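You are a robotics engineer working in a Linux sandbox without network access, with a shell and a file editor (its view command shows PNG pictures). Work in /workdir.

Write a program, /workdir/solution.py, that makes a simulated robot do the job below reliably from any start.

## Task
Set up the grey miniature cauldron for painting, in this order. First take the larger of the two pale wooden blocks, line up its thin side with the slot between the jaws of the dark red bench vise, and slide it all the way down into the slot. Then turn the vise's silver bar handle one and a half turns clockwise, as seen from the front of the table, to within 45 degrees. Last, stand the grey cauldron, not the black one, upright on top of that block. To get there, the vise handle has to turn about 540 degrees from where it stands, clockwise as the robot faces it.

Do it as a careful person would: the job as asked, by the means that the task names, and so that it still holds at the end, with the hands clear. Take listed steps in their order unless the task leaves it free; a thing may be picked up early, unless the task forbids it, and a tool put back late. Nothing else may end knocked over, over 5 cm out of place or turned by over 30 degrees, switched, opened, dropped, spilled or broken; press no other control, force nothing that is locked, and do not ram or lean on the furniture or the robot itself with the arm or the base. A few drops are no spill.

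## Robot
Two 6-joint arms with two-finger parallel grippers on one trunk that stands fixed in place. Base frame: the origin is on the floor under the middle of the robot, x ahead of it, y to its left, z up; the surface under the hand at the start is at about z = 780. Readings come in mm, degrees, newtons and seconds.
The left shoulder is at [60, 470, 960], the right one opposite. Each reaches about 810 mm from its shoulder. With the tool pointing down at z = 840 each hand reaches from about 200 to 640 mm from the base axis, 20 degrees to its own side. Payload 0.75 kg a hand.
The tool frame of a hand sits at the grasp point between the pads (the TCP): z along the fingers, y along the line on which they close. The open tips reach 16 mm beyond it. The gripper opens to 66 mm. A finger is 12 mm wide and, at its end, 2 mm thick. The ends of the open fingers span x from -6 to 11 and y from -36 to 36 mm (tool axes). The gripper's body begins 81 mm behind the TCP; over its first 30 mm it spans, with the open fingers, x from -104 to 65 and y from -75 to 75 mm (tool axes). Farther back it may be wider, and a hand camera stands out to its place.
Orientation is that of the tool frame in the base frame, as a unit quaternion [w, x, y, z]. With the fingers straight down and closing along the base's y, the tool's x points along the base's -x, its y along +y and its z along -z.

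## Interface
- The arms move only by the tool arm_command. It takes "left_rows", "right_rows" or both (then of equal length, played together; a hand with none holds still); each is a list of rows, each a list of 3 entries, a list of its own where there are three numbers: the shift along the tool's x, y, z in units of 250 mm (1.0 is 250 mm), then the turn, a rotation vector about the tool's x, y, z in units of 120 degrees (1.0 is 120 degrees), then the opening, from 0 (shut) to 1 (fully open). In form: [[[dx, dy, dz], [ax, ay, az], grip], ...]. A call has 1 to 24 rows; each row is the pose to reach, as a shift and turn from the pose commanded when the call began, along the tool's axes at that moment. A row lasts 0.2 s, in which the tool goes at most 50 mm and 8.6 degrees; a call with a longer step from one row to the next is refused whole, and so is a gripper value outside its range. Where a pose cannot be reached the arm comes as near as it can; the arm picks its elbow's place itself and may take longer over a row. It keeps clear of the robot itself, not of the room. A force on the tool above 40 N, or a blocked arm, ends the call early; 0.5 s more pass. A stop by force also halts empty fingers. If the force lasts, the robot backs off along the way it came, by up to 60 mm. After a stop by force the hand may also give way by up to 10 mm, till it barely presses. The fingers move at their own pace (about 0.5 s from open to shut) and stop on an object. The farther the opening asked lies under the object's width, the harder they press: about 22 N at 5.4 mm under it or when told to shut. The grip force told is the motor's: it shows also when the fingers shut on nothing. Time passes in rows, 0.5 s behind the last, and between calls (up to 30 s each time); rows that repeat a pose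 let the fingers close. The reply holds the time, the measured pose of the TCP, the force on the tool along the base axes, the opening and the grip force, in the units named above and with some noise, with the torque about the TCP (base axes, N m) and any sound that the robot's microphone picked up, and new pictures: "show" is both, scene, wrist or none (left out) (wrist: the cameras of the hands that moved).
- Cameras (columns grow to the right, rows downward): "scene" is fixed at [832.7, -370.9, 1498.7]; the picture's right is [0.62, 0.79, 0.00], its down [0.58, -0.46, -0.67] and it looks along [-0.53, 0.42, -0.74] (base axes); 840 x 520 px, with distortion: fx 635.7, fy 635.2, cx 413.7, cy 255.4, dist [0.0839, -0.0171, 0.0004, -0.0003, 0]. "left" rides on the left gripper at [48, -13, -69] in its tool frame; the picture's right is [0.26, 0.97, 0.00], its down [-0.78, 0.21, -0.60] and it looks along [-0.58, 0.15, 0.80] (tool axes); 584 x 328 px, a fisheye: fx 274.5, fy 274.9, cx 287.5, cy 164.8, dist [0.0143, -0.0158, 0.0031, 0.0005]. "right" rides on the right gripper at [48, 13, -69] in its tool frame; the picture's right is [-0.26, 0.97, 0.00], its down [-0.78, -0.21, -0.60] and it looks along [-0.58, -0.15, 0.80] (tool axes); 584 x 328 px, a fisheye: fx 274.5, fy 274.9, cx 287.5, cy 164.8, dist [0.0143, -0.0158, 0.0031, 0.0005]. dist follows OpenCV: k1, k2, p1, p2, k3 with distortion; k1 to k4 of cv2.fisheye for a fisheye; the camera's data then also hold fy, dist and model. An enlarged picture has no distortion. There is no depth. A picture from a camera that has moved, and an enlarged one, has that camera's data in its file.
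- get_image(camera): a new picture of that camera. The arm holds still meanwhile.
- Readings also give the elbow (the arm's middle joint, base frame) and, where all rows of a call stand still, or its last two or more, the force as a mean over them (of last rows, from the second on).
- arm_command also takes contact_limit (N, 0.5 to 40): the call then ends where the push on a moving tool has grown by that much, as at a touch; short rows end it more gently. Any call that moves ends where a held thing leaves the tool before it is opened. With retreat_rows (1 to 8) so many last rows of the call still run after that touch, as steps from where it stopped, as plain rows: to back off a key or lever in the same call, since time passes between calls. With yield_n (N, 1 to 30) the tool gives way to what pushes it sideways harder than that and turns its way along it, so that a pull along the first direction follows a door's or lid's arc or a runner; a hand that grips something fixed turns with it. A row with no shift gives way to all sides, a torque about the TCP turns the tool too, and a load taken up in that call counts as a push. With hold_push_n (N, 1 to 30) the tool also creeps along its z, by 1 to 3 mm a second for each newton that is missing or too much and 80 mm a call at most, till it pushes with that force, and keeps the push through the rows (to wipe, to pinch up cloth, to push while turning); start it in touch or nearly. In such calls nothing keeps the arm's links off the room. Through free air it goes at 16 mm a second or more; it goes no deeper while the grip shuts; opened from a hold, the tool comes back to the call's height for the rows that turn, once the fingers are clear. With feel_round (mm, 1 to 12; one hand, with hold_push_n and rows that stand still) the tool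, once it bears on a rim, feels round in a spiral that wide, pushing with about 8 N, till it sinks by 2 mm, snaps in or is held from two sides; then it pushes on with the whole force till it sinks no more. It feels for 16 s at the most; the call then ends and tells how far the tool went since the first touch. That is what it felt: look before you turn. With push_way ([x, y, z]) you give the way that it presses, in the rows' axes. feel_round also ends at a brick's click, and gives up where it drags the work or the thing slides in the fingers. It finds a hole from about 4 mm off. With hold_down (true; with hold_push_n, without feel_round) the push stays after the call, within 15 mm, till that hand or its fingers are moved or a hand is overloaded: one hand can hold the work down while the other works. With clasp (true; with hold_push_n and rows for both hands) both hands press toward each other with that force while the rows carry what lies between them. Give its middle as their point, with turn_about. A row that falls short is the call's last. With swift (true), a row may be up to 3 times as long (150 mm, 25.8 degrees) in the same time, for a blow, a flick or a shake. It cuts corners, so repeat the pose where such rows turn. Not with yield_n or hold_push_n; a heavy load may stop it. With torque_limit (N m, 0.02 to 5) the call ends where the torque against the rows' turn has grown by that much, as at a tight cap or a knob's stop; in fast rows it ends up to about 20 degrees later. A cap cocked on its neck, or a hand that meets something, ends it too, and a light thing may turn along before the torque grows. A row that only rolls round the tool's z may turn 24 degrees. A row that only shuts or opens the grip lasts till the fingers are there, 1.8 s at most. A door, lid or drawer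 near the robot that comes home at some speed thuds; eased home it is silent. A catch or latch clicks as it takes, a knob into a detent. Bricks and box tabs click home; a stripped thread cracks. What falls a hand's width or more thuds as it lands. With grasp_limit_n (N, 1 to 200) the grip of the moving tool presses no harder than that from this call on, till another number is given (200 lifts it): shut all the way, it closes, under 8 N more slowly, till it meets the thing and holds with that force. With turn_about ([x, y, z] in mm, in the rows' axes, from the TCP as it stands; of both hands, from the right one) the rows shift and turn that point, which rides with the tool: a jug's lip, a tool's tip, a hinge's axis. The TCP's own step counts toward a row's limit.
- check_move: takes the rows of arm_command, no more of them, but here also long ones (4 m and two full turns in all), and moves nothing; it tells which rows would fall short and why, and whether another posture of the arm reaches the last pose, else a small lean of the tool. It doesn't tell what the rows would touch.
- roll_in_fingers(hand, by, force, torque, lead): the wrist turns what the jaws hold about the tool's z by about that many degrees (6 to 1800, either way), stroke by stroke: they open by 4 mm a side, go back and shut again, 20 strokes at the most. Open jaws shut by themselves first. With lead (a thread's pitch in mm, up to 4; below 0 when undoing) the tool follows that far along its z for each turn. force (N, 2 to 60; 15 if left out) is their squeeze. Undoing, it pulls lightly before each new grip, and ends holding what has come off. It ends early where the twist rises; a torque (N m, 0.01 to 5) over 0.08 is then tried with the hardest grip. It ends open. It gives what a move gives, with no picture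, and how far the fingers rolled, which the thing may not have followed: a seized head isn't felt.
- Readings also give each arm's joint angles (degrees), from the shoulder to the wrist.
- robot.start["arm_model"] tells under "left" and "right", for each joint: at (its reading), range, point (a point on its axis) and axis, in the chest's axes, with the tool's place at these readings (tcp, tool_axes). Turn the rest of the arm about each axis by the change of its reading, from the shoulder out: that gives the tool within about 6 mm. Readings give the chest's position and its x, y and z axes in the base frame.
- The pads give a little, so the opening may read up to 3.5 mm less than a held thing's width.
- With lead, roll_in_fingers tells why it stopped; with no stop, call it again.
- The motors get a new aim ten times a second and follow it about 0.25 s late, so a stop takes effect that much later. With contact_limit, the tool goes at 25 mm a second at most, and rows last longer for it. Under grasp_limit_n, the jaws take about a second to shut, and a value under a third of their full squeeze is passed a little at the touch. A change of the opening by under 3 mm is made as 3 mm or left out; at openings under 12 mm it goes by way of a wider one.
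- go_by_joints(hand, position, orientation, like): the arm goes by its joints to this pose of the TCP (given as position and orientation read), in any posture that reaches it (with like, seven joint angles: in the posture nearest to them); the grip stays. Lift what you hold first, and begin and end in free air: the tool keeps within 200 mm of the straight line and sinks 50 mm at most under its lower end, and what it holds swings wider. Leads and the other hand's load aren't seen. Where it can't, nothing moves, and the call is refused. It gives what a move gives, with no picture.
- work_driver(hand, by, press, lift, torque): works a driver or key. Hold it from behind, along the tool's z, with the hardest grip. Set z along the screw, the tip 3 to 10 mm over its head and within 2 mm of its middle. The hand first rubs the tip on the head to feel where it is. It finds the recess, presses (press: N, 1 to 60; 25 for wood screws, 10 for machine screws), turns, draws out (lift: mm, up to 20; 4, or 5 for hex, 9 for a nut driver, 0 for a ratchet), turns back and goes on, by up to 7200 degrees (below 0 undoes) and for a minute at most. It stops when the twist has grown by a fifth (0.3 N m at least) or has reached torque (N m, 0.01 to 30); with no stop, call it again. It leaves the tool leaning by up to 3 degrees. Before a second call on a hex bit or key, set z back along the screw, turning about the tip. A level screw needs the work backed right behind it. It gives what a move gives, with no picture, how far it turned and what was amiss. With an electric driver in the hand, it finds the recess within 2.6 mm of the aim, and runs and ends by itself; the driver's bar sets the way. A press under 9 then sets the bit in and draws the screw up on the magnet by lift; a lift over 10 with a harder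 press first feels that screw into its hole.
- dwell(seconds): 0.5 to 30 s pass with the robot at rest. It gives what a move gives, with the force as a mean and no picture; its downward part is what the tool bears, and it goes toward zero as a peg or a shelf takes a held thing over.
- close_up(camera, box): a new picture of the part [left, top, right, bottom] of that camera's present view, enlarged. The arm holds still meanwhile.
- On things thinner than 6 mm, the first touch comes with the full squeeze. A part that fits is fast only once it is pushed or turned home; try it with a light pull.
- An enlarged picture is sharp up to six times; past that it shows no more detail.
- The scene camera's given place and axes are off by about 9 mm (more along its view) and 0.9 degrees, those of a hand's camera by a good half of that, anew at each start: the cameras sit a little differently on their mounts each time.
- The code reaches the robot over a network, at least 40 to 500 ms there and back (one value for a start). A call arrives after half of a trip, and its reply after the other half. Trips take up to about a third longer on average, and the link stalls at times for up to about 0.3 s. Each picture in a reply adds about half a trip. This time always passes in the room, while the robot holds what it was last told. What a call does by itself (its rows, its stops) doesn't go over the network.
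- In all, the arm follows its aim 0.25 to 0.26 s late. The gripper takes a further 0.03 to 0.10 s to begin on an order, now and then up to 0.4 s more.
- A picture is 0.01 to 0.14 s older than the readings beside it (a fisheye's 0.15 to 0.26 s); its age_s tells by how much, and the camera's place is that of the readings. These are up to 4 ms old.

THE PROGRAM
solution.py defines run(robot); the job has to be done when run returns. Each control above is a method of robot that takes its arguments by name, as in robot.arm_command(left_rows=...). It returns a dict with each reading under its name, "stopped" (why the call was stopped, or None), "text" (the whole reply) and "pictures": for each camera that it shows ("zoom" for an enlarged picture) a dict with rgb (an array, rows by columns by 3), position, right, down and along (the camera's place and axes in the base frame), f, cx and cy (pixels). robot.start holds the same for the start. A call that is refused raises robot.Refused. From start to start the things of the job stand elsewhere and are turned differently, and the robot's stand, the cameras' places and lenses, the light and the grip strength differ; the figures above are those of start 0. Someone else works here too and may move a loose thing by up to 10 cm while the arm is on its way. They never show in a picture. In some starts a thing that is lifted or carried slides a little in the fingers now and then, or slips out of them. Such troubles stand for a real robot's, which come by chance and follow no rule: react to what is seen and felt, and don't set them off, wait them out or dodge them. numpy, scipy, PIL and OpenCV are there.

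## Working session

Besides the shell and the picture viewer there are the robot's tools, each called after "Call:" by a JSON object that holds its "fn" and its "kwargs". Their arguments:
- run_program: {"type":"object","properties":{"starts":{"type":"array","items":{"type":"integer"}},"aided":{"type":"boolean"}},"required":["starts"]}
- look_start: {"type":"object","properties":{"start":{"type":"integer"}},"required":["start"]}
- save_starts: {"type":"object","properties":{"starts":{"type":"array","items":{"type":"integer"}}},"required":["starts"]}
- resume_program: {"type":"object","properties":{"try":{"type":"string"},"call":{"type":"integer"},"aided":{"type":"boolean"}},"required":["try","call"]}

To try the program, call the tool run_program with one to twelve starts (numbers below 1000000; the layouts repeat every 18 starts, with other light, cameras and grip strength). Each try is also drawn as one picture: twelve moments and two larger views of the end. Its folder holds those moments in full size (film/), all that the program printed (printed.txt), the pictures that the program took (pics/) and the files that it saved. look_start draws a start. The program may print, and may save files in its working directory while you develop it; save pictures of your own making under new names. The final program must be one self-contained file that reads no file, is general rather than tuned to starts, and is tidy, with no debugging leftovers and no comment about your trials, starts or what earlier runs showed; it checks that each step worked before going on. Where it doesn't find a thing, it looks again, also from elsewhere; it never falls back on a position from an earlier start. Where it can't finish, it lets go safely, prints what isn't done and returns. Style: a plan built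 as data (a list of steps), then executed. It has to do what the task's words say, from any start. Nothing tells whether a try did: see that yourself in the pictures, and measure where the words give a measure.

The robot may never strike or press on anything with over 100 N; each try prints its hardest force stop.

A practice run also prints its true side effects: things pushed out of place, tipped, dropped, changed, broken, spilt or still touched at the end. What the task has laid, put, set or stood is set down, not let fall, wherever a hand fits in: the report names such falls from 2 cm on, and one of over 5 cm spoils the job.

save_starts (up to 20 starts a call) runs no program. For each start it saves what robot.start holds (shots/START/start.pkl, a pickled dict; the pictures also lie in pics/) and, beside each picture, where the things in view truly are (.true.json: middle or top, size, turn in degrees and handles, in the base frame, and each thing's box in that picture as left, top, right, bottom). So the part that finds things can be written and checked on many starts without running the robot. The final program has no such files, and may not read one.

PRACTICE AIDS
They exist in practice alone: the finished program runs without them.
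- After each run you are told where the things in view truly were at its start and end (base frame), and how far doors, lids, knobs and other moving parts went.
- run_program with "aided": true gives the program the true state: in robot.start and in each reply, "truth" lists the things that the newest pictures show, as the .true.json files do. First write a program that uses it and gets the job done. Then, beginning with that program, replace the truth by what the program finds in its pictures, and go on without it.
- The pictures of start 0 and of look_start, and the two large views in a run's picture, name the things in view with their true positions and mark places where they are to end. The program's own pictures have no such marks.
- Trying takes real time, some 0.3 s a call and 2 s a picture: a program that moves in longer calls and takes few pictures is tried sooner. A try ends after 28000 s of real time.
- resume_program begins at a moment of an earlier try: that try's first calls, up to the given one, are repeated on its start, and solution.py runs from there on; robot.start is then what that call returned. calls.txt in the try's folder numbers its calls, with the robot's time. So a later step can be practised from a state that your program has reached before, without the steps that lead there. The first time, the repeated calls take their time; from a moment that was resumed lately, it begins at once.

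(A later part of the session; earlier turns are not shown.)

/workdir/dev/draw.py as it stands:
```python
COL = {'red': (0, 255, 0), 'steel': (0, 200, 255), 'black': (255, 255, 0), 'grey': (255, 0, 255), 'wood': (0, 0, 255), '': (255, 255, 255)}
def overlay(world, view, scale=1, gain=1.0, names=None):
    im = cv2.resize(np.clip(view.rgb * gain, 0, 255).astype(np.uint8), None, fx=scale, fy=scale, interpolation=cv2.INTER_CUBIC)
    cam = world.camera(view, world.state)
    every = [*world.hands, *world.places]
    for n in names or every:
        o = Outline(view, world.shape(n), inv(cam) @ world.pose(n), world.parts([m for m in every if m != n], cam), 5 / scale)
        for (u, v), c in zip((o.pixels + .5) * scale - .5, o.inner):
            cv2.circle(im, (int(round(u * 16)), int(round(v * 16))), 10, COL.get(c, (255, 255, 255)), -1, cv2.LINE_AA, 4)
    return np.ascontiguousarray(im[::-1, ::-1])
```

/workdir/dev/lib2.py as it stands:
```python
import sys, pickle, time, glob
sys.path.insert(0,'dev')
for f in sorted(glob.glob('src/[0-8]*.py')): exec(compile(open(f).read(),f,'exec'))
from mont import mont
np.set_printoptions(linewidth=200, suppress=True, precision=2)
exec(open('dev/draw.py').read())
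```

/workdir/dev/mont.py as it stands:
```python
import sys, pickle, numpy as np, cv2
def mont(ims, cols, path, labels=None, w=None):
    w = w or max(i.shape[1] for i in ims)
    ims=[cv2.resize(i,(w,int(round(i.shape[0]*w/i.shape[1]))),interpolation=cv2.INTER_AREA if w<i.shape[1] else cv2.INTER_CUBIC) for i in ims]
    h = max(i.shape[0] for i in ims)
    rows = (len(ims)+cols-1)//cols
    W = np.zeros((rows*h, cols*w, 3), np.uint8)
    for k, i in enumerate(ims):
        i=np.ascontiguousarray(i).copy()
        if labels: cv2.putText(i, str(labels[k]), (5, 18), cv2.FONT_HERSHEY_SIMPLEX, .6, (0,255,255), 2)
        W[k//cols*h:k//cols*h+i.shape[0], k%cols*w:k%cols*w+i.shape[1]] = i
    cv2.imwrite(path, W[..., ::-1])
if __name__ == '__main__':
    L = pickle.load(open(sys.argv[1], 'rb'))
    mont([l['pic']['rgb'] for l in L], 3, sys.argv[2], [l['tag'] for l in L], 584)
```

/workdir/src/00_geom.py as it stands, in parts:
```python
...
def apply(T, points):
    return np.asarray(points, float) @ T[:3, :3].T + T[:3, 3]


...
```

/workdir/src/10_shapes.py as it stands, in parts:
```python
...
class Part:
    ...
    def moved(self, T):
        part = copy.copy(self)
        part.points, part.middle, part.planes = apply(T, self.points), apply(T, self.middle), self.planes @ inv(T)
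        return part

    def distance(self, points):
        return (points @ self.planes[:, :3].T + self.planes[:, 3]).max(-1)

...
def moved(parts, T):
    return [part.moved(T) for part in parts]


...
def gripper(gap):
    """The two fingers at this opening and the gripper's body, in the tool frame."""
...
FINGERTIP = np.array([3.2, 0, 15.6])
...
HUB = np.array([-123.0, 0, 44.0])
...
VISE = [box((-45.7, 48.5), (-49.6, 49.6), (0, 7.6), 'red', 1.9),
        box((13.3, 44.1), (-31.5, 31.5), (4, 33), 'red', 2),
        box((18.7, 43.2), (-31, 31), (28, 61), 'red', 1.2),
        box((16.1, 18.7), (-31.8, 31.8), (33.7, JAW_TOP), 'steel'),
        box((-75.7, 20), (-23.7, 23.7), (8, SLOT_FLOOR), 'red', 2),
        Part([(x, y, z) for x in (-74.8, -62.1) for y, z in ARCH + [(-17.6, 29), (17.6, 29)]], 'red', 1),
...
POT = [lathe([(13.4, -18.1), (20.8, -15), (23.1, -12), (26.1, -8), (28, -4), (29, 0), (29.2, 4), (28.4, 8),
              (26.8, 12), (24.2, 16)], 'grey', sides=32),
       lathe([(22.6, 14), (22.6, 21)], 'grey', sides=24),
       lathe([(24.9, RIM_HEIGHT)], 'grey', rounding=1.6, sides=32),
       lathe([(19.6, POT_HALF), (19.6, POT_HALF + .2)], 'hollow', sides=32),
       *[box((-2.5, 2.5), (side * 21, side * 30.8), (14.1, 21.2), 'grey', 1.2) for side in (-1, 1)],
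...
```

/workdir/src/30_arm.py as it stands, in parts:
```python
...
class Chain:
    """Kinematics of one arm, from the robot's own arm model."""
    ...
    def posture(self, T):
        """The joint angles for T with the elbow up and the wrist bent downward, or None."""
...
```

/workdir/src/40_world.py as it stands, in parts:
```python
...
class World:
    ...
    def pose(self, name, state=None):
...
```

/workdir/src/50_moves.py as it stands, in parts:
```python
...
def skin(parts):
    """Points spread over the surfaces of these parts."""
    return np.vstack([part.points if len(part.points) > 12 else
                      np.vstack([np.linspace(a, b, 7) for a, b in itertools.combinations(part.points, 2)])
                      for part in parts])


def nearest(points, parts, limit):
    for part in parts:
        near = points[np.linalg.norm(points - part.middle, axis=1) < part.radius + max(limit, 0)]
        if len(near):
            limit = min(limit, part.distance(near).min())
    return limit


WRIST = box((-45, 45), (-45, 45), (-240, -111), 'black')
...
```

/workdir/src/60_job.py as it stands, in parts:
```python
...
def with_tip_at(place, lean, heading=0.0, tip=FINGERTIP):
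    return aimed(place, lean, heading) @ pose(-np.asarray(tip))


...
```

View /workdir/pics/a.png

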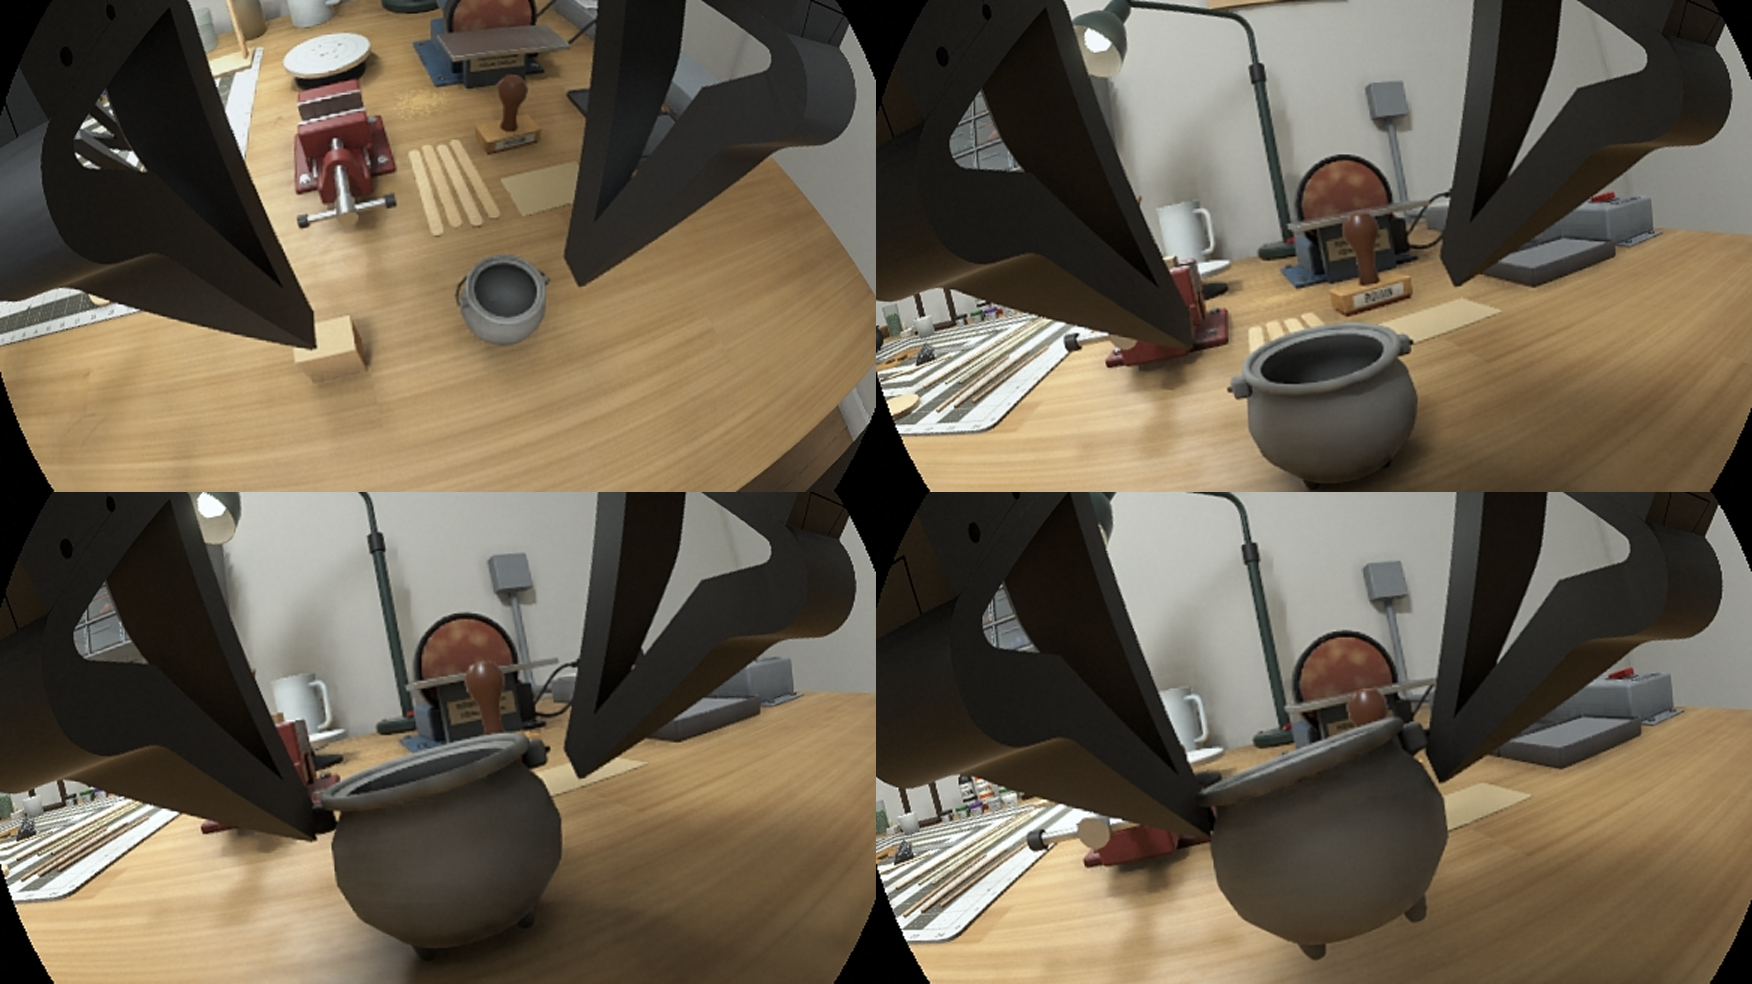

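```bash
cd /workdir && cat > dev/h1.py <<'EOF'
exec(open('dev/lib2.py').read())
start=pickle.load(open('shots/0/start.pkl','rb'))
ch=Chain(start,'right'); print(ch.ranges)
own=gripper(0); pts=skin(own[:4])
bar=np.array([(0,y,0) for y in np.arange(8,35.1,1)]); rad=np.where(bar[:,1]>28,5.1,3)
pot=moved(POT,pose((-221,-90,24)))
V=pose((631,-80,780))
for lean in (35,40,45):
  for R,depth in ((24,8),(26,8),(26,11)):
    print('lean',lean,'R',R,'depth',depth)
    for phi in (-90,-75,-60,-30,0,30,60,90,105,120,135):
        T=with_tip_at(apply(pose(HUB,(phi,0,0)),(0,0,R)),lean,0,FINGERTIP-(0,0,depth))
        f=moved(own[:4],T)
        def gap(th):
            p=apply(pose(HUB,(th+90,0,0)),bar)
            return min((q.distance(p)-rad).min() for q in f)
        lead=next(d for d in range(0,90) if gap(phi+d)>0)
        other=gap(phi+lead+180)
        hub=nearest(apply(T,pts),VISE,30)
        potc=nearest(np.vstack([p.points for p in pot]),moved(own,T),50)
        q=ch.posture(V@T)
        print('   phi %4d lead %3d theta %4d other %5.1f hub %5.1f pot %5.1f low %5.1f'%(phi,lead,phi+lead,other,hub,potc,apply(T,pts)[:,2].min()),None if q is None else q.round(0))
EOF
python3 dev/h1.py
```

```text
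[[-175.  175.]
 [-104.   70.]
 [   2.  178.]
 [-175.  175.]
 [-105.  126.]
 [-175.  175.]]
lean 35 R 24 depth 8
   phi  -90 lead  83 theta   -7 other  18.5 hub   8.2 pot  24.6 low  34.6 [ 51.  47.  69. -37.  48.  73.]
   phi  -75 lead  66 theta   -9 other  19.9 hub   9.7 pot  28.6 low  40.8 [ 51.  46.  69. -37.  48.  72.]
   phi  -60 lead  53 theta   -7 other  17.9 hub  10.4 pot  32.5 low  46.6 [ 51.  45.  69. -37.  48.  72.]
   phi  -30 lead  33 theta    3 other  12.6 hub   7.7 pot  39.3 low  55.4 [ 51.  43.  71. -36.  48.  71.]
   phi    0 lead  22 theta   22 other  14.7 hub   6.6 pot  41.2 low  58.6 [ 50.  41.  75. -37.  47.  71.]
   phi   30 lead  33 theta   63 other  14.9 hub   7.7 pot  39.3 low  55.4 [ 49.  39.  78. -38.  45.  72.]
   phi   60 lead  34 theta   94 other  23.1 hub  10.4 pot  32.5 low  46.6 [ 48.  39.  80. -39.  43.  73.]
   phi   90 lead  34 theta  124 other  20.3 hub   8.2 pot  24.6 low  34.6 [ 48.  40.  82. -40.  41.  75.]
   phi  105 lead  35 theta  140 other  16.2 hub   6.9 pot  19.6 low  28.4 [ 48.  41.  82. -41.  40.  76.]
   phi  120 lead  31 theta  151 other  11.1 hub   5.1 pot  15.3 low  22.6 [ 48.  42.  81. -41.  40.  76.]
   phi  135 lead  26 theta  161 other   1.2 hub  -0.8 pot  12.5 low  17.6 [ 48.  43.  80. -42.  40.  77.]
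lean 35 R 26 depth 8
   phi  -90 lead  79 theta  -11 other  20.8 hub  10.2 pot  24.6 low  34.6 [ 51.  47.  68. -37.  48.  73.]
   phi  -75 lead  63 theta  -12 other  22.2 hub  11.6 pot  28.8 low  41.3 [ 51.  46.  68. -37.  49.  72.]
   phi  -60 lead  49 theta  -11 other  20.1 hub  12.4 pot  33.4 low  47.6 [ 51.  45.  69. -36.  49.  71.]
   phi  -30 lead  31 theta    1 other  14.0 hub   9.7 pot  40.3 low  57.1 [ 51.  43.  71. -36.  48.  71.]
   phi    0 lead  21 theta   21 other  16.4 hub   8.5 pot  42.3 low  60.6 [ 50.  41.  75. -37.  47.  71.]
   phi   30 lead  30 theta   60 other  15.6 hub   9.7 pot  40.3 low  57.1 [ 49.  39.  78. -38.  45.  72.]
   phi   60 lead  31 theta   91 other  25.1 hub  12.4 pot  33.4 low  47.6 [ 48.  39.  81. -39.  42.  73.]
   phi   90 lead  34 theta  124 other  22.2 hub  10.2 pot  24.6 low  34.6 [ 48.  40.  82. -41.  41.  75.]
   phi  105 lead  33 theta  138 other  18.1 hub   7.5 pot  19.1 low  27.8 [ 48.  40.  82. -41.  40.  76.]
   phi  120 lead  30 theta  150 other  12.6 hub   6.0 pot  14.8 low  21.6 [ 48.  41.  81. -42.  40.  76.]
   phi  135 lead  24 theta  159 other   2.7 hub   0.2 pot  11.7 low  16.2 [ 48.  43.  81. -42.  40.  77.]
lean 35 R 26 depth 11
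   phi  -90 lead  81 theta   -9 other  19.5 hub   9.3 pot  22.9 low  32.1 [ 51.  47.  68. -37.  48.  72.]
   phi  -75 lead  65 theta  -10 other  20.8 hub  10.2 pot  27.2 low  38.9 [ 51.  47.  68. -37.  48.  72.]
   phi  -60 lead  51 theta   -9 other  19.8 hub  11.1 pot  32.3 low  45.1 [ 51.  46.  68. -36.  49.  71.]
   phi  -30 lead  33 theta    3 other  12.8 hub   8.0 pot  38.1 low  54.6 [ 50.  43.  71. -36.  48.  71.]
   phi    0 lead  23 theta   23 other  14.2 hub   6.1 pot  41.0 low  58.1 [ 50.  41.  74. -37.  47.  71.]
   phi   30 lead  34 theta   64 other  16.1 hub   8.0 pot  38.1 low  54.6 [ 49.  39.  78. -38.  44.  72.]
   phi   60 lead  33 theta   93 other  23.9 hub  11.1 pot  32.3 low  45.1 [ 48.  39.  81. -39.  42.  73.]
   phi   90 lead  36 theta  126 other  20.9 hub   9.3 pot  22.2 low  32.1 [ 48.  40.  82. -41.  40.  75.]
   phi  105 lead  35 theta  140 other  16.8 hub   5.8 pot  18.2 low  25.4 [ 48.  41.  82. -41.  40.  76.]
   phi  120 lead  31 theta  151 other  11.4 hub   4.8 pot  13.1 low  19.1 [ 48.  42.  81. -42.  40.  76.]
   phi  135 lead  25 theta  160 other   0.4 hub   0.1 pot   8.7 low  13.7 [ 48.  43.  80. -42.  40.  77.]
lean 40 R 24 depth 8
   phi  -90 lead  77 theta  -13 other  19.1 hub   8.0 pot  19.0 low  34.7 [ 53.  46.  72. -46.  45.  81.]
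   phi  -75 lead  65 theta  -10 other  19.7 hub   9.1 pot  22.3 low  40.9 [ 53.  45.  72. -46.  46.  80.]
   phi  -60 lead  52 theta   -8 other  18.1 hub  10.2 pot  26.6 low  46.7 [ 52.  44.  73. -45.  46.  80.]
   phi  -30 lead  33 theta    3 other  13.1 hub   7.8 pot  32.3 low  55.4 [ 52.  42.  75. -45.  45.  80.]
   phi    0 lead  22 theta   22 other  15.2 hub   6.6 pot  34.3 low  58.7 [ 51.  40.  78. -46.  44.  80.]
   phi   30 lead  32 theta   62 other  15.0 hub   7.8 pot  32.3 low  55.4 [ 50.  39.  81. -47.  42.  81.]
   phi   60 lead  31 theta   91 other  23.0 hub  10.2 pot  26.6 low  46.7 [ 49.  39.  84. -49.  40.  83.]
   phi   90 lead  31 theta  121 other  20.7 hub   8.0 pot  17.6 low  34.7 [ 49.  39.  85. -51.  39.  85.]
   phi  105 lead  32 theta  137 other  16.8 hub   6.8 pot  12.8 low  28.4 [ 49.  40.  85. -51.  38.  86.]
   phi  120 lead  30 theta  150 other  11.6 hub   4.9 pot   8.6 low  22.7 [ 49.  41.  84. -52.  38.  87.]
   phi  135 lead  25 theta  160 other   5.0 hub  -1.0 pot   5.4 low  17.7 [ 50.  42.  83. -52.  38.  87.]
lean 40 R 26 depth 8
   phi  -90 lead  73 theta  -17 other  21.4 hub   9.9 pot  19.0 low  34.7 [ 53.  46.  72. -46.  45.  81.]
   phi  -75 lead  61 theta  -14 other  22.1 hub  11.0 pot  22.7 low  41.4 [ 53.  45.  72. -45.  46.  80.]
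   phi  -60 lead  48 theta  -12 other  20.3 hub  12.1 pot  27.3 low  47.7 [ 52.  44.  72. -45.  46.  80.]
   phi  -30 lead  31 theta    1 other  14.5 hub   9.8 pot  33.4 low  57.2 [ 52.  42.  75. -45.  46.  79.]
   phi    0 lead  21 theta   21 other  16.8 hub   8.6 pot  35.6 low  60.7 [ 51.  40.  78. -46.  44.  80.]
   phi   30 lead  29 theta   59 other  15.6 hub   9.8 pot  33.4 low  57.2 [ 50.  38.  82. -47.  42.  81.]
   phi   60 lead  29 theta   89 other  25.0 hub  12.1 pot  27.3 low  47.7 [ 49.  38.  84. -49.  40.  83.]
   phi   90 lead  31 theta  121 other  22.5 hub   9.9 pot  17.6 low  34.7 [ 49.  39.  85. -51.  39.  85.]
   phi  105 lead  33 theta  138 other  18.4 hub   8.5 pot  12.4 low  27.9 [ 49.  40.  85. -52.  38.  86.]
   phi  120 lead  29 theta  149 other  13.2 hub   5.8 pot   8.0 low  21.7 [ 49.  41.  85. -52.  38.  87.]
   phi  135 lead  24 theta  159 other   5.1 hub   0.1 pot   4.5 low  16.3 [ 50.  42.  84. -52.  38.  88.]
lean 40 R 26 depth 11
   phi  -90 lead  77 theta  -13 other  19.8 hub   8.6 pot  17.6 low  32.4 [ 53.  47.  71. -46.  45.  81.]
   phi  -75 lead  63 theta  -12 other  20.8 hub   9.9 pot  22.0 low  39.1 [ 52.  46.  71. -45.  46.  80.]
   phi  -60 lead  50 theta  -10 other  19.9 hub  11.0 pot  24.7 low  45.4 [ 52.  45.  72. -45.  46.  80.]
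   phi  -30 lead  32 theta    2 other  13.9 hub   8.1 pot  31.8 low  54.9 [ 52.  42.  74. -45.  45.  79.]
   phi    0 lead  23 theta   23 other  16.1 hub   6.4 pot  34.5 low  58.4 [ 51.  40.  78. -46.  44.  80.]
   phi   30 lead  32 theta   62 other  16.1 hub   8.1 pot  31.8 low  54.9 [ 50.  39.  81. -47.  42.  81.]
   phi   60 lead  35 theta   95 other  23.6 hub  11.0 pot  24.7 low  45.4 [ 49.  39.  84. -49.  40.  83.]
   phi   90 lead  33 theta  123 other  21.3 hub   8.6 pot  16.3 low  32.4 [ 49.  40.  85. -51.  38.  85.]
   phi  105 lead  35 theta  140 other  17.1 hub   6.5 pot  11.8 low  25.6 [ 49.  40.  85. -52.  38.  86.]
   phi  120 lead  31 theta  151 other  11.9 hub   4.8 pot   7.0 low  19.4 [ 49.  41.  84. -52.  38.  87.]
   phi  135 lead  26 theta  161 other   3.4 hub   0.1 pot   2.8 low  14.0 [ 49.  43.  83. -52.  38.  87.]
lean 45 R 24 depth 8
   phi  -90 lead  64 theta  -26 other  20.3 hub   7.8 pot  14.6 low  34.8 [ 54.  46.  75. -55.  44.  90.]
   phi  -75 lead  61 theta  -14 other  19.9 hub   8.4 pot  16.9 low  41.0 [ 54.  45.  75. -55.  44.  90.]
   phi  -60 lead  51 theta   -9 other  18.3 hub   9.7 pot  19.5 low  46.8 [ 54.  44.  76. -55.  44.  89.]
   phi  -30 lead  32 theta    2 other  14.6 hub   7.9 pot  25.7 low  55.6 [ 53.  42.  78. -55.  44.  89.]
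   phi    0 lead  22 theta   22 other  16.8 hub   6.8 pot  28.0 low  58.8 [ 52.  40.  81. -56.  42.  90.]
   phi   30 lead  30 theta   60 other  14.9 hub   7.9 pot  25.7 low  55.6 [ 51.  39.  85. -57.  41.  91.]
   phi   60 lead  29 theta   89 other  22.8 hub   9.7 pot  19.5 low  46.8 [ 51.  38.  87. -60.  39.  94.]
   phi   90 lead  30 theta  120 other  20.9 hub   7.8 pot  11.0 low  34.8 [ 50.  39.  88. -62.  38.  96.]
   phi  105 lead  29 theta  134 other  17.4 hub   7.0 pot   6.6 low  28.6 [ 50.  40.  88. -63.  38.  97.]
   phi  120 lead  30 theta  150 other  12.1 hub   4.6 pot   2.5 low  22.8 [ 51.  41.  87. -63.  38.  98.]
   phi  135 lead  26 theta  161 other   6.1 hub  -0.4 pot  -1.0 low  17.8 [ 51.  42.  86. -63.  38.  98.]
lean 45 R 26 depth 8
   phi  -90 lead  62 theta  -28 other  22.4 hub   9.3 pot  16.6 low  34.8 [ 54.  46.  75. -55.  44.  90.]
   phi  -75 lead  58 theta  -17 other  22.2 hub  10.3 pot  17.3 low  41.5 [ 54.  45.  75. -55.  44.  89.]
   phi  -60 lead  47 theta  -13 other  20.5 hub  11.6 pot  20.2 low  47.8 [ 54.  44.  76. -54.  44.  89.]
   phi  -30 lead  30 theta    0 other  16.1 hub   9.9 pot  27.0 low  57.3 [ 53.  42.  78. -54.  44.  88.]
   phi    0 lead  21 theta   21 other  18.5 hub   8.8 pot  29.4 low  60.8 [ 52.  40.  81. -55.  43.  89.]
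   phi   30 lead  27 theta   57 other  15.6 hub   9.9 pot  27.0 low  57.3 [ 51.  38.  85. -57.  41.  91.]
   phi   60 lead  29 theta   89 other  24.7 hub  11.6 pot  20.2 low  47.8 [ 50.  38.  87. -60.  39.  94.]
   phi   90 lead  29 theta  119 other  22.8 hub   9.3 pot  11.0 low  34.8 [ 50.  39.  88. -62.  38.  96.]
   phi  105 lead  31 theta  136 other  18.9 hub   9.0 pot   6.3 low  28.1 [ 50.  40.  88. -63.  38.  98.]
   phi  120 lead  29 theta  149 other  13.7 hub   5.4 pot   1.8 low  21.8 [ 50.  41.  87. -63.  38.  98.]
   phi  135 lead  24 theta  159 other   7.4 hub  -0.0 pot  -2.0 low  16.4 [ 51.  42.  86. -63.  38.  99.]
lean 45 R 26 depth 11
   phi  -90 lead  69 theta  -21 other  20.5 hub   7.9 pot  15.4 low  32.7 [ 54.  46.  74. -55.  44.  90.]
   phi  -75 lead  61 theta  -14 other  20.7 hub   9.7 pot  15.9 low  39.4 [ 54.  46.  75. -55.  44.  89.]
   phi  -60 lead  49 theta  -11 other  19.6 hub  10.5 pot  19.4 low  45.7 [ 53.  44.  75. -54.  44.  89.]
   phi  -30 lead  32 theta    2 other  15.4 hub   8.3 pot  25.8 low  55.2 [ 53.  42.  78. -54.  44.  88.]
   phi    0 lead  23 theta   23 other  17.8 hub   6.7 pot  28.2 low  58.7 [ 52.  40.  81. -56.  42.  89.]
   phi   30 lead  31 theta   61 other  16.2 hub   8.3 pot  25.8 low  55.2 [ 51.  39.  84. -57.  41.  91.]
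   phi   60 lead  34 theta   94 other  23.4 hub  10.5 pot  19.0 low  45.7 [ 50.  39.  87. -60.  39.  94.]
   phi   90 lead  31 theta  121 other  21.6 hub   7.9 pot   9.8 low  32.7 [ 50.  40.  88. -62.  38.  96.]
   phi  105 lead  33 theta  138 other  17.6 hub   7.2 pot   5.1 low  26.0 [ 50.  40.  88. -63.  37.  97.]
   phi  120 lead  31 theta  151 other  12.4 hub   4.7 pot   0.6 low  19.7 [ 50.  42.  87. -63.  37.  98.]
   phi  135 lead  26 theta  161 other   6.1 hub   0.2 pot  -3.2 low  14.3 [ 51.  43.  86. -64.  38.  99.]
```

```bash
cd /workdir && python3 -c "
import cv2,sys,numpy as np
sys.path.insert(0,'dev'); from mont import mont
ims=[cv2.imread('runs/008_start0/pics/%s_zoom.png'%n)[::-1,::-1,::-1] for n in ('059','062')]
im=cv2.imread('runs/008_start0/pics/009_right.png')[::-1,::-1,::-1]; ims.append(im[150:250,285:385])
im=cv2.imread('runs/008_start0/pics/041_right.png')[::-1,::-1,::-1]; ims.append(im[178:328,228:378])
print([i.shape for i in ims])
mont(ims,2,'pics/a.png',None,640)
"
```

```text
[(584, 584, 3), (584, 584, 3), (100, 100, 3), (150, 150, 3)]
```

View /workdir/pics/a.png

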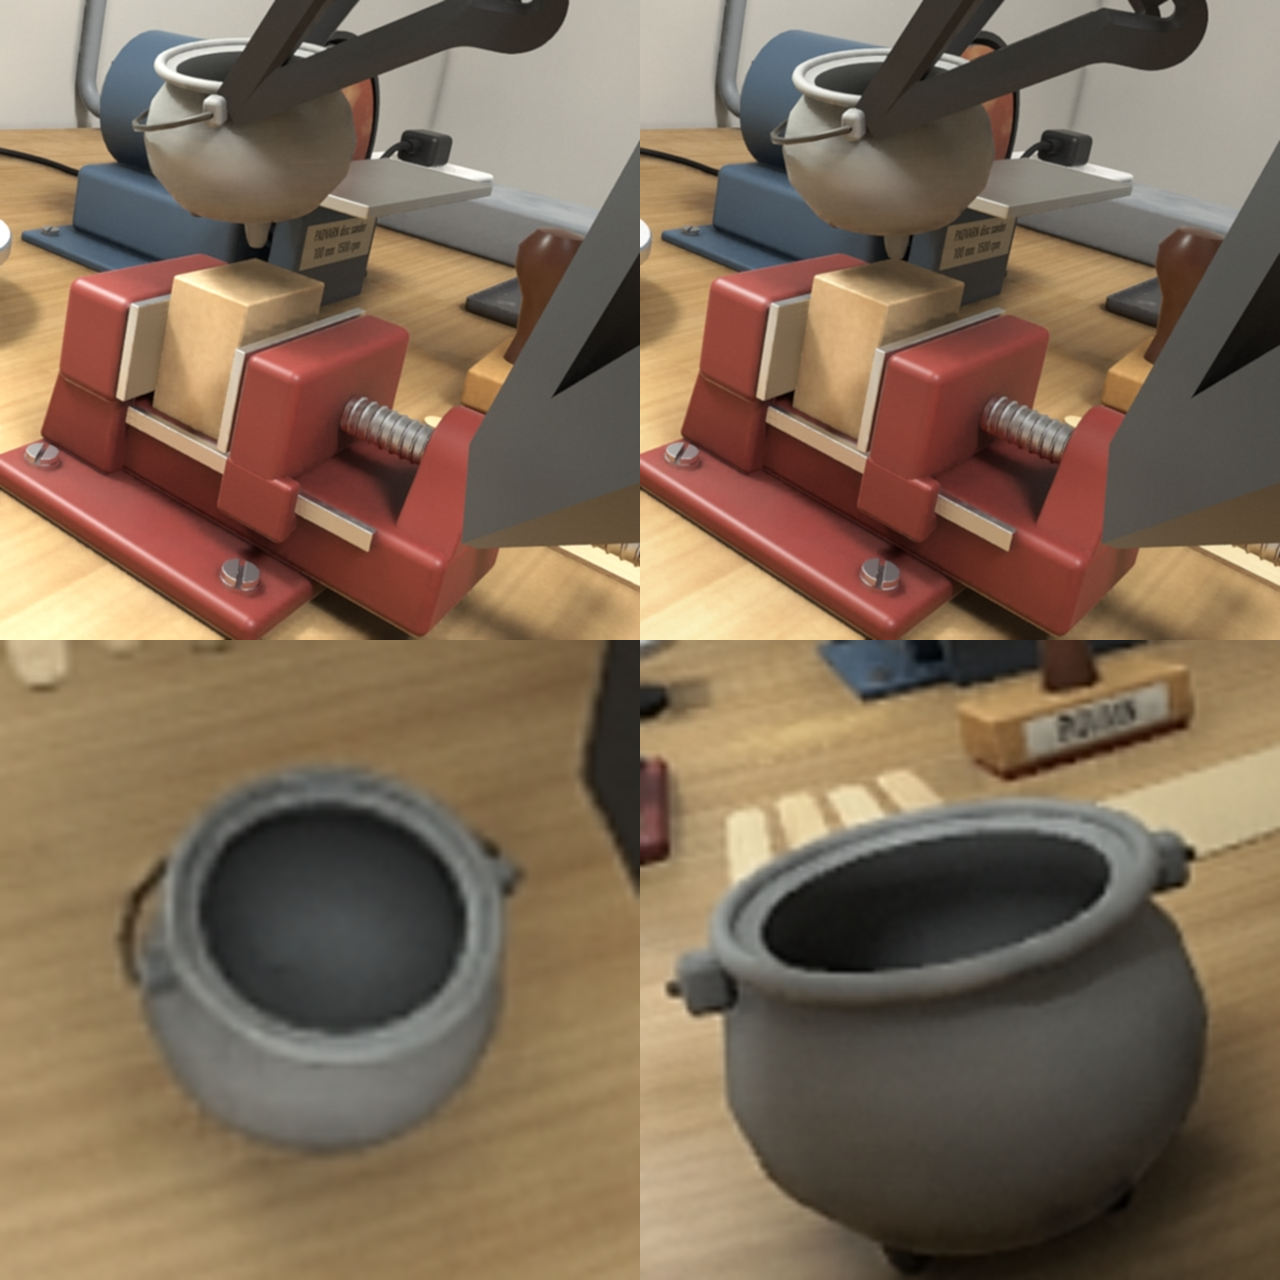

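```bash
cd /workdir && cat > dev/h2.py <<'EOF'
exec(open('dev/lib2.py').read())
start=pickle.load(open('shots/0/start.pkl','rb'))
chs=[(Chain(start,'right'),pose((631,-80,780))),(Chain(start,'left'),pose((631,120,780)))]
own=gripper(0)+[WRIST]; pts=skin(own[:4]); allpts=skin(own)
bar=np.array([(0,y,0) for y in np.arange(8,35.1,1)]); rad=np.where(bar[:,1]>28,5.1,3)
pot=np.vstack([p.points for p in moved(POT,pose((-221,-90,24)))])
R=26
for lean,rho,depth in ((40,-40,4),(45,-30,4),(45,-40,4),(50,-30,5),(50,-35,5),(55,-20,6),(55,-30,6),(60,-20,6),(60,0,6)):
    print('lean',lean,'rho',rho,'depth',depth)
    for phi in (-95,-80,-65,-50,-20,10,30):
        T=pose(apply(pose(HUB,(phi,0,0)),(0,0,R)),(rho,0,0))@with_tip_at((0,0,0),lean,0,FINGERTIP-(0,0,depth))
        f=moved(own[:4],T)
        def gap(th):
            p=apply(pose(HUB,(th+90,0,0)),bar)
            return min((q.distance(p)-rad).min() for q in f)
        lead=next(d for d in range(0,120) if gap(phi+d)>0)
        hub=nearest(apply(T,pts),VISE,30)
        potc=nearest(pot,moved(own,T),50)
        qs=[ch.posture(V@T) for ch,V in chs]
        print('   phi %4d theta %4d gap-38 %5.1f other %5.1f hub %5.1f pot %5.1f low %5.1f'%(phi,phi+lead,gap(-38),gap(phi+lead+180),hub,potc,apply(T,allpts)[:,2].min()),*[None if q is None else q.round(0) for q in qs])
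EOF
python3 dev/h2.py
```

```text
lean 40 rho -40 depth 4
   phi  -95 theta  -53 gap-38   8.6 other  18.8 hub  13.7 pot  50.0 low  17.4 None None
   phi  -80 theta  -47 gap-38   5.4 other  14.3 hub  12.6 pot  50.0 low  24.2 None None
   phi  -65 theta  -39 gap-38   0.9 other  17.2 hub  11.9 pot  50.0 low  30.7 None None
   phi  -50 theta  -29 gap-38  -4.7 other  18.6 hub  11.7 pot  50.0 low  36.4 None None
   phi  -20 theta   -2 gap-38  -3.2 other  16.5 hub  11.9 pot  50.0 low  44.1 None None
   phi   10 theta   32 gap-38   5.4 other  23.4 hub  13.4 pot  50.0 low  45.3 [ 57.  62.  43. -54.  85.  52.] None
   phi   30 theta   56 gap-38   7.9 other  26.8 hub  13.4 pot  50.0 low  42.2 [ 57.  60.  47. -54.  84.  54.] None
lean 45 rho -30 depth 4
   phi  -95 theta  -47 gap-38   4.8 other  21.9 hub  13.1 pot  49.4 low  23.1 [ 59.  62.  47. -55.  75.  63.] [  40.   30.  111. -142.   17. -170.]
   phi  -80 theta  -42 gap-38   2.5 other  17.3 hub  13.3 pot  50.0 low  29.9 [ 59.  61.  47. -55.  75.  62.] None
   phi  -65 theta  -35 gap-38  -1.2 other  16.6 hub  12.4 pot  50.0 low  36.3 [ 58.  60.  48. -55.  75.  62.] None
   phi  -50 theta  -26 gap-38  -6.2 other  18.5 hub  11.9 pot  50.0 low  42.1 [ 58.  58.  50. -55.  75.  62.] None
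   phi  -20 theta   -3 gap-38  -1.0 other  18.8 hub  11.5 pot  50.0 low  49.8 [ 58.  55.  55. -55.  73.  64.] None
   phi   10 theta   33 gap-38   9.3 other  19.6 hub  12.7 pot  50.0 low  51.0 [ 57.  52.  60. -56.  71.  65.] [  43.   29.  106. -115.   14.  165.]
   phi   30 theta   54 gap-38  13.3 other  26.3 hub  13.3 pot  48.0 low  47.9 [ 56.  51.  63. -57.  70.  67.] [  44.   30.  105. -113.   15.  163.]
lean 45 rho -40 depth 4
   phi  -95 theta  -54 gap-38   9.1 other  19.0 hub  13.2 pot  50.0 low  10.2 None [  37.   31.  114. -171.   23. -136.]
   phi  -80 theta  -48 gap-38   5.8 other  15.7 hub  12.5 pot  50.0 low  17.0 None [  37.   30.  114. -170.   22. -137.]
   phi  -65 theta  -40 gap-38   1.2 other  17.8 hub  11.8 pot  50.0 low  23.5 None [  37.   29.  114. -169.   21. -138.]
   phi  -50 theta  -30 gap-38  -4.5 other  19.4 hub  11.7 pot  50.0 low  29.2 None [  38.   29.  114. -168.   20. -139.]
   phi  -20 theta    1 gap-38  -2.9 other  16.9 hub  11.8 pot  50.0 low  36.9 [ 59.  62.  44. -58.  83.  55.] [  39.   28.  112. -163.   18. -143.]
   phi   10 theta   34 gap-38   5.9 other  23.6 hub  13.3 pot  50.0 low  38.1 [ 58.  58.  51. -59.  80.  57.] [  41.   29.  110. -158.   17. -147.]
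   phi   30 theta   58 gap-38   8.5 other  26.5 hub  12.6 pot  50.0 low  35.0 [ 58.  57.  55. -59.  79.  59.] [  41.   30.  108. -155.   17. -150.]
lean 50 rho -30 depth 5
   phi  -95 theta  -50 gap-38   5.0 other  22.5 hub  11.9 pot  39.2 low  14.2 [ 59.  60.  54. -60.  71.  69.] [  41.   32.  112. -139.   24. -171.]
   phi  -80 theta  -42 gap-38   2.6 other  17.5 hub  12.8 pot  43.3 low  21.0 [ 59.  59.  54. -60.  71.  68.] None
   phi  -65 theta  -35 gap-38  -1.2 other  16.9 hub  12.0 pot  46.2 low  27.5 [ 59.  58.  55. -60.  71.  68.] None
   phi  -50 theta  -26 gap-38  -6.0 other  19.7 hub  11.3 pot  48.3 low  33.2 [ 59.  56.  56. -60.  71.  68.] None
   phi  -20 theta   -2 gap-38  -1.1 other  19.9 hub  10.9 pot  49.0 low  40.9 [ 58.  53.  61. -61.  70.  69.] None
   phi   10 theta   34 gap-38   9.3 other  19.8 hub  12.2 pot  45.3 low  42.1 [ 58.  51.  66. -62.  68.  71.] None
   phi   30 theta   54 gap-38  13.5 other  25.6 hub  12.5 pot  40.7 low  39.0 [ 57.  50.  69. -63.  67.  73.] None
lean 50 rho -35 depth 5
   phi  -95 theta  -52 gap-38   7.2 other  21.0 hub  12.5 pot  44.1 low   8.2 [ 60.  63.  49. -61.  75.  64.] [  40.   32.  114. -151.   26. -156.]
   phi  -80 theta  -45 gap-38   4.3 other  15.6 hub  12.5 pot  47.5 low  14.9 [ 60.  62.  49. -61.  75.  63.] [  40.   31.  114. -150.   25. -158.]
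   phi  -65 theta  -37 gap-38  -0.0 other  18.0 hub  11.6 pot  50.0 low  21.4 [ 60.  61.  50. -61.  75.  63.] [  41.   30.  113. -148.   24. -159.]
   phi  -50 theta  -28 gap-38  -5.4 other  20.3 hub  11.1 pot  50.0 low  27.1 [ 59.  59.  52. -61.  75.  64.] [  41.   30.  113. -146.   23. -161.]
   phi  -20 theta    0 gap-38  -2.0 other  19.0 hub  11.0 pot  50.0 low  34.9 [ 59.  56.  57. -62.  74.  65.] [  42.   29.  111. -141.   22. -166.]
   phi   10 theta   34 gap-38   7.7 other  21.9 hub  12.5 pot  47.5 low  36.0 [ 58.  53.  62. -63.  72.  67.] [  44.   30.  109. -136.   22. -170.]
   phi   30 theta   58 gap-38  11.3 other  25.8 hub  11.9 pot  42.8 low  32.9 [ 58.  52.  65. -63.  71.  68.] None
lean 55 rho -20 depth 6
   phi  -95 theta  -50 gap-38   3.0 other  23.6 hub   9.9 pot  21.1 low  17.3 [ 59.  54.  67. -67.  60.  85.] [  45.   34.  109. -119.   31.  165.]
   phi  -80 theta  -39 gap-38   0.4 other  21.4 hub  10.9 pot  25.4 low  24.1 [ 59.  53.  67. -67.  61.  84.] [  45.   33.  109. -118.   30.  164.]
   phi  -65 theta  -30 gap-38  -2.9 other  16.5 hub  11.9 pot  28.8 low  30.6 [ 59.  52.  68. -67.  61.  84.] [  46.   32.  109. -116.   30.  162.]
   phi  -50 theta  -22 gap-38  -6.9 other  19.0 hub  11.3 pot  31.7 low  36.3 [ 58.  51.  69. -67.  60.  84.] [  46.   31.  109. -113.   30.  159.]
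   phi  -20 theta   -1 gap-38  -0.5 other  21.8 hub  10.4 pot  34.5 low  44.0 [ 58.  48.  72. -68.  60.  85.] [  47.   31.  106. -109.   29.  155.]
   phi   10 theta   34 gap-38  11.1 other  17.3 hub  11.2 pot  31.7 low  45.2 [ 57.  46.  77. -69.  58.  87.] [  48.   32.  104. -105.   30.  151.]
   phi   30 theta   55 gap-38  16.4 other  23.3 hub  12.0 pot  27.5 low  42.1 [ 56.  45.  79. -70.  57.  88.] [  49.   34.  102. -103.   30.  150.]
lean 55 rho -30 depth 6
   phi  -95 theta  -51 gap-38   5.3 other  22.1 hub  10.6 pot  31.4 low   5.4 [ 60.  58.  59. -67.  68.  75.] [  43.   34.  113. -137.   31. -171.]
   phi  -80 theta  -43 gap-38   2.8 other  17.8 hub  12.0 pot  36.0 low  12.2 [ 60.  57.  60. -67.  68.  74.] None
   phi  -65 theta  -35 gap-38  -1.2 other  17.8 hub  11.6 pot  38.8 low  18.7 [ 60.  56.  60. -67.  68.  74.] None
   phi  -50 theta  -26 gap-38  -6.1 other  20.7 hub  10.8 pot  40.6 low  24.4 [ 59.  55.  62. -67.  68.  74.] None
   phi  -20 theta    0 gap-38  -1.2 other  20.8 hub  10.4 pot  41.3 low  32.1 [ 59.  52.  66. -67.  67.  75.] None
   phi   10 theta   35 gap-38   9.4 other  20.1 hub  11.8 pot  38.0 low  33.3 [ 58.  50.  71. -69.  66.  77.] None
   phi   30 theta   58 gap-38  13.8 other  24.8 hub  11.0 pot  33.0 low  30.2 [ 58.  49.  73. -69.  65.  79.] None
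lean 60 rho -20 depth 6
   phi  -95 theta  -55 gap-38   4.0 other  23.7 hub   9.6 pot  15.0 low   8.4 [ 59.  54.  70. -75.  60.  92.] [  47.   35.  110. -122.   37.  170.]
   phi  -80 theta  -41 gap-38   1.1 other  21.0 hub  10.2 pot  18.4 low  15.1 [ 59.  53.  70. -74.  60.  91.] [  47.   34.  110. -121.   37.  168.]
   phi  -65 theta  -31 gap-38  -2.4 other  17.0 hub  11.5 pot  22.6 low  21.6 [ 59.  52.  71. -74.  60.  91.] [  47.   34.  110. -119.   37.  167.]
   phi  -50 theta  -23 gap-38  -6.4 other  19.9 hub  11.5 pot  26.2 low  27.3 [ 59.  50.  72. -74.  60.  91.] [  48.   33.  109. -118.   36.  165.]
   phi  -20 theta   -1 gap-38  -0.4 other  22.8 hub  10.6 pot  28.3 low  35.1 [ 58.  48.  76. -75.  59.  92.] [  49.   33.  107. -114.   36.  161.]
   phi   10 theta   35 gap-38  10.8 other  16.8 hub  11.4 pot  26.2 low  36.2 [ 58.  46.  80. -77.  58.  94.] [  50.   34.  105. -110.   36.  158.]
   phi   30 theta   54 gap-38  16.1 other  22.8 hub  11.1 pot  21.1 low  33.1 [ 57.  45.  82. -78.  57.  95.] [  51.   35.  103. -109.   36.  157.]
lean 60 rho 0 depth 6
   phi  -95 theta  -56 gap-38   4.0 other  24.3 hub   9.8 pot  11.3 low  33.5 [ 57.  48.  81. -83.  47. 117.] [ 50.  38. 103. -99.  43. 134.]
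   phi  -80 theta  -41 gap-38   0.9 other  24.2 hub   9.7 pot  11.0 low  40.3 [ 57.  47.  82. -82.  47. 116.] [ 50.  37. 103. -98.  42. 132.]
   phi  -65 theta  -25 gap-38  -3.5 other  22.1 hub  10.1 pot  10.1 low  46.8 [ 57.  46.  82. -82.  47. 116.] [ 51.  36. 103. -97.  42. 131.]
   phi  -50 theta  -15 gap-38  -6.4 other  18.3 hub  11.1 pot  10.5 low  52.5 [ 57.  45.  83. -82.  47. 115.] [ 51.  35. 102. -96.  42. 129.]
   phi  -20 theta    3 gap-38  -1.1 other  21.7 hub  10.7 pot   9.3 low  60.2 [ 56.  42.  86. -83.  46. 116.] [ 52.  36. 100. -92.  43. 126.]
   phi   10 theta   31 gap-38   7.3 other  21.7 hub  10.8 pot   9.9 low  61.4 [ 55.  40.  90. -85.  46. 118.] [ 53.  37.  97. -90.  44. 123.]
   phi   30 theta   55 gap-38  13.3 other  16.8 hub  11.4 pot   8.4 low  58.3 [ 55.  40.  92. -86.  45. 120.] [ 54.  38.  95. -89.  44. 123.]
```

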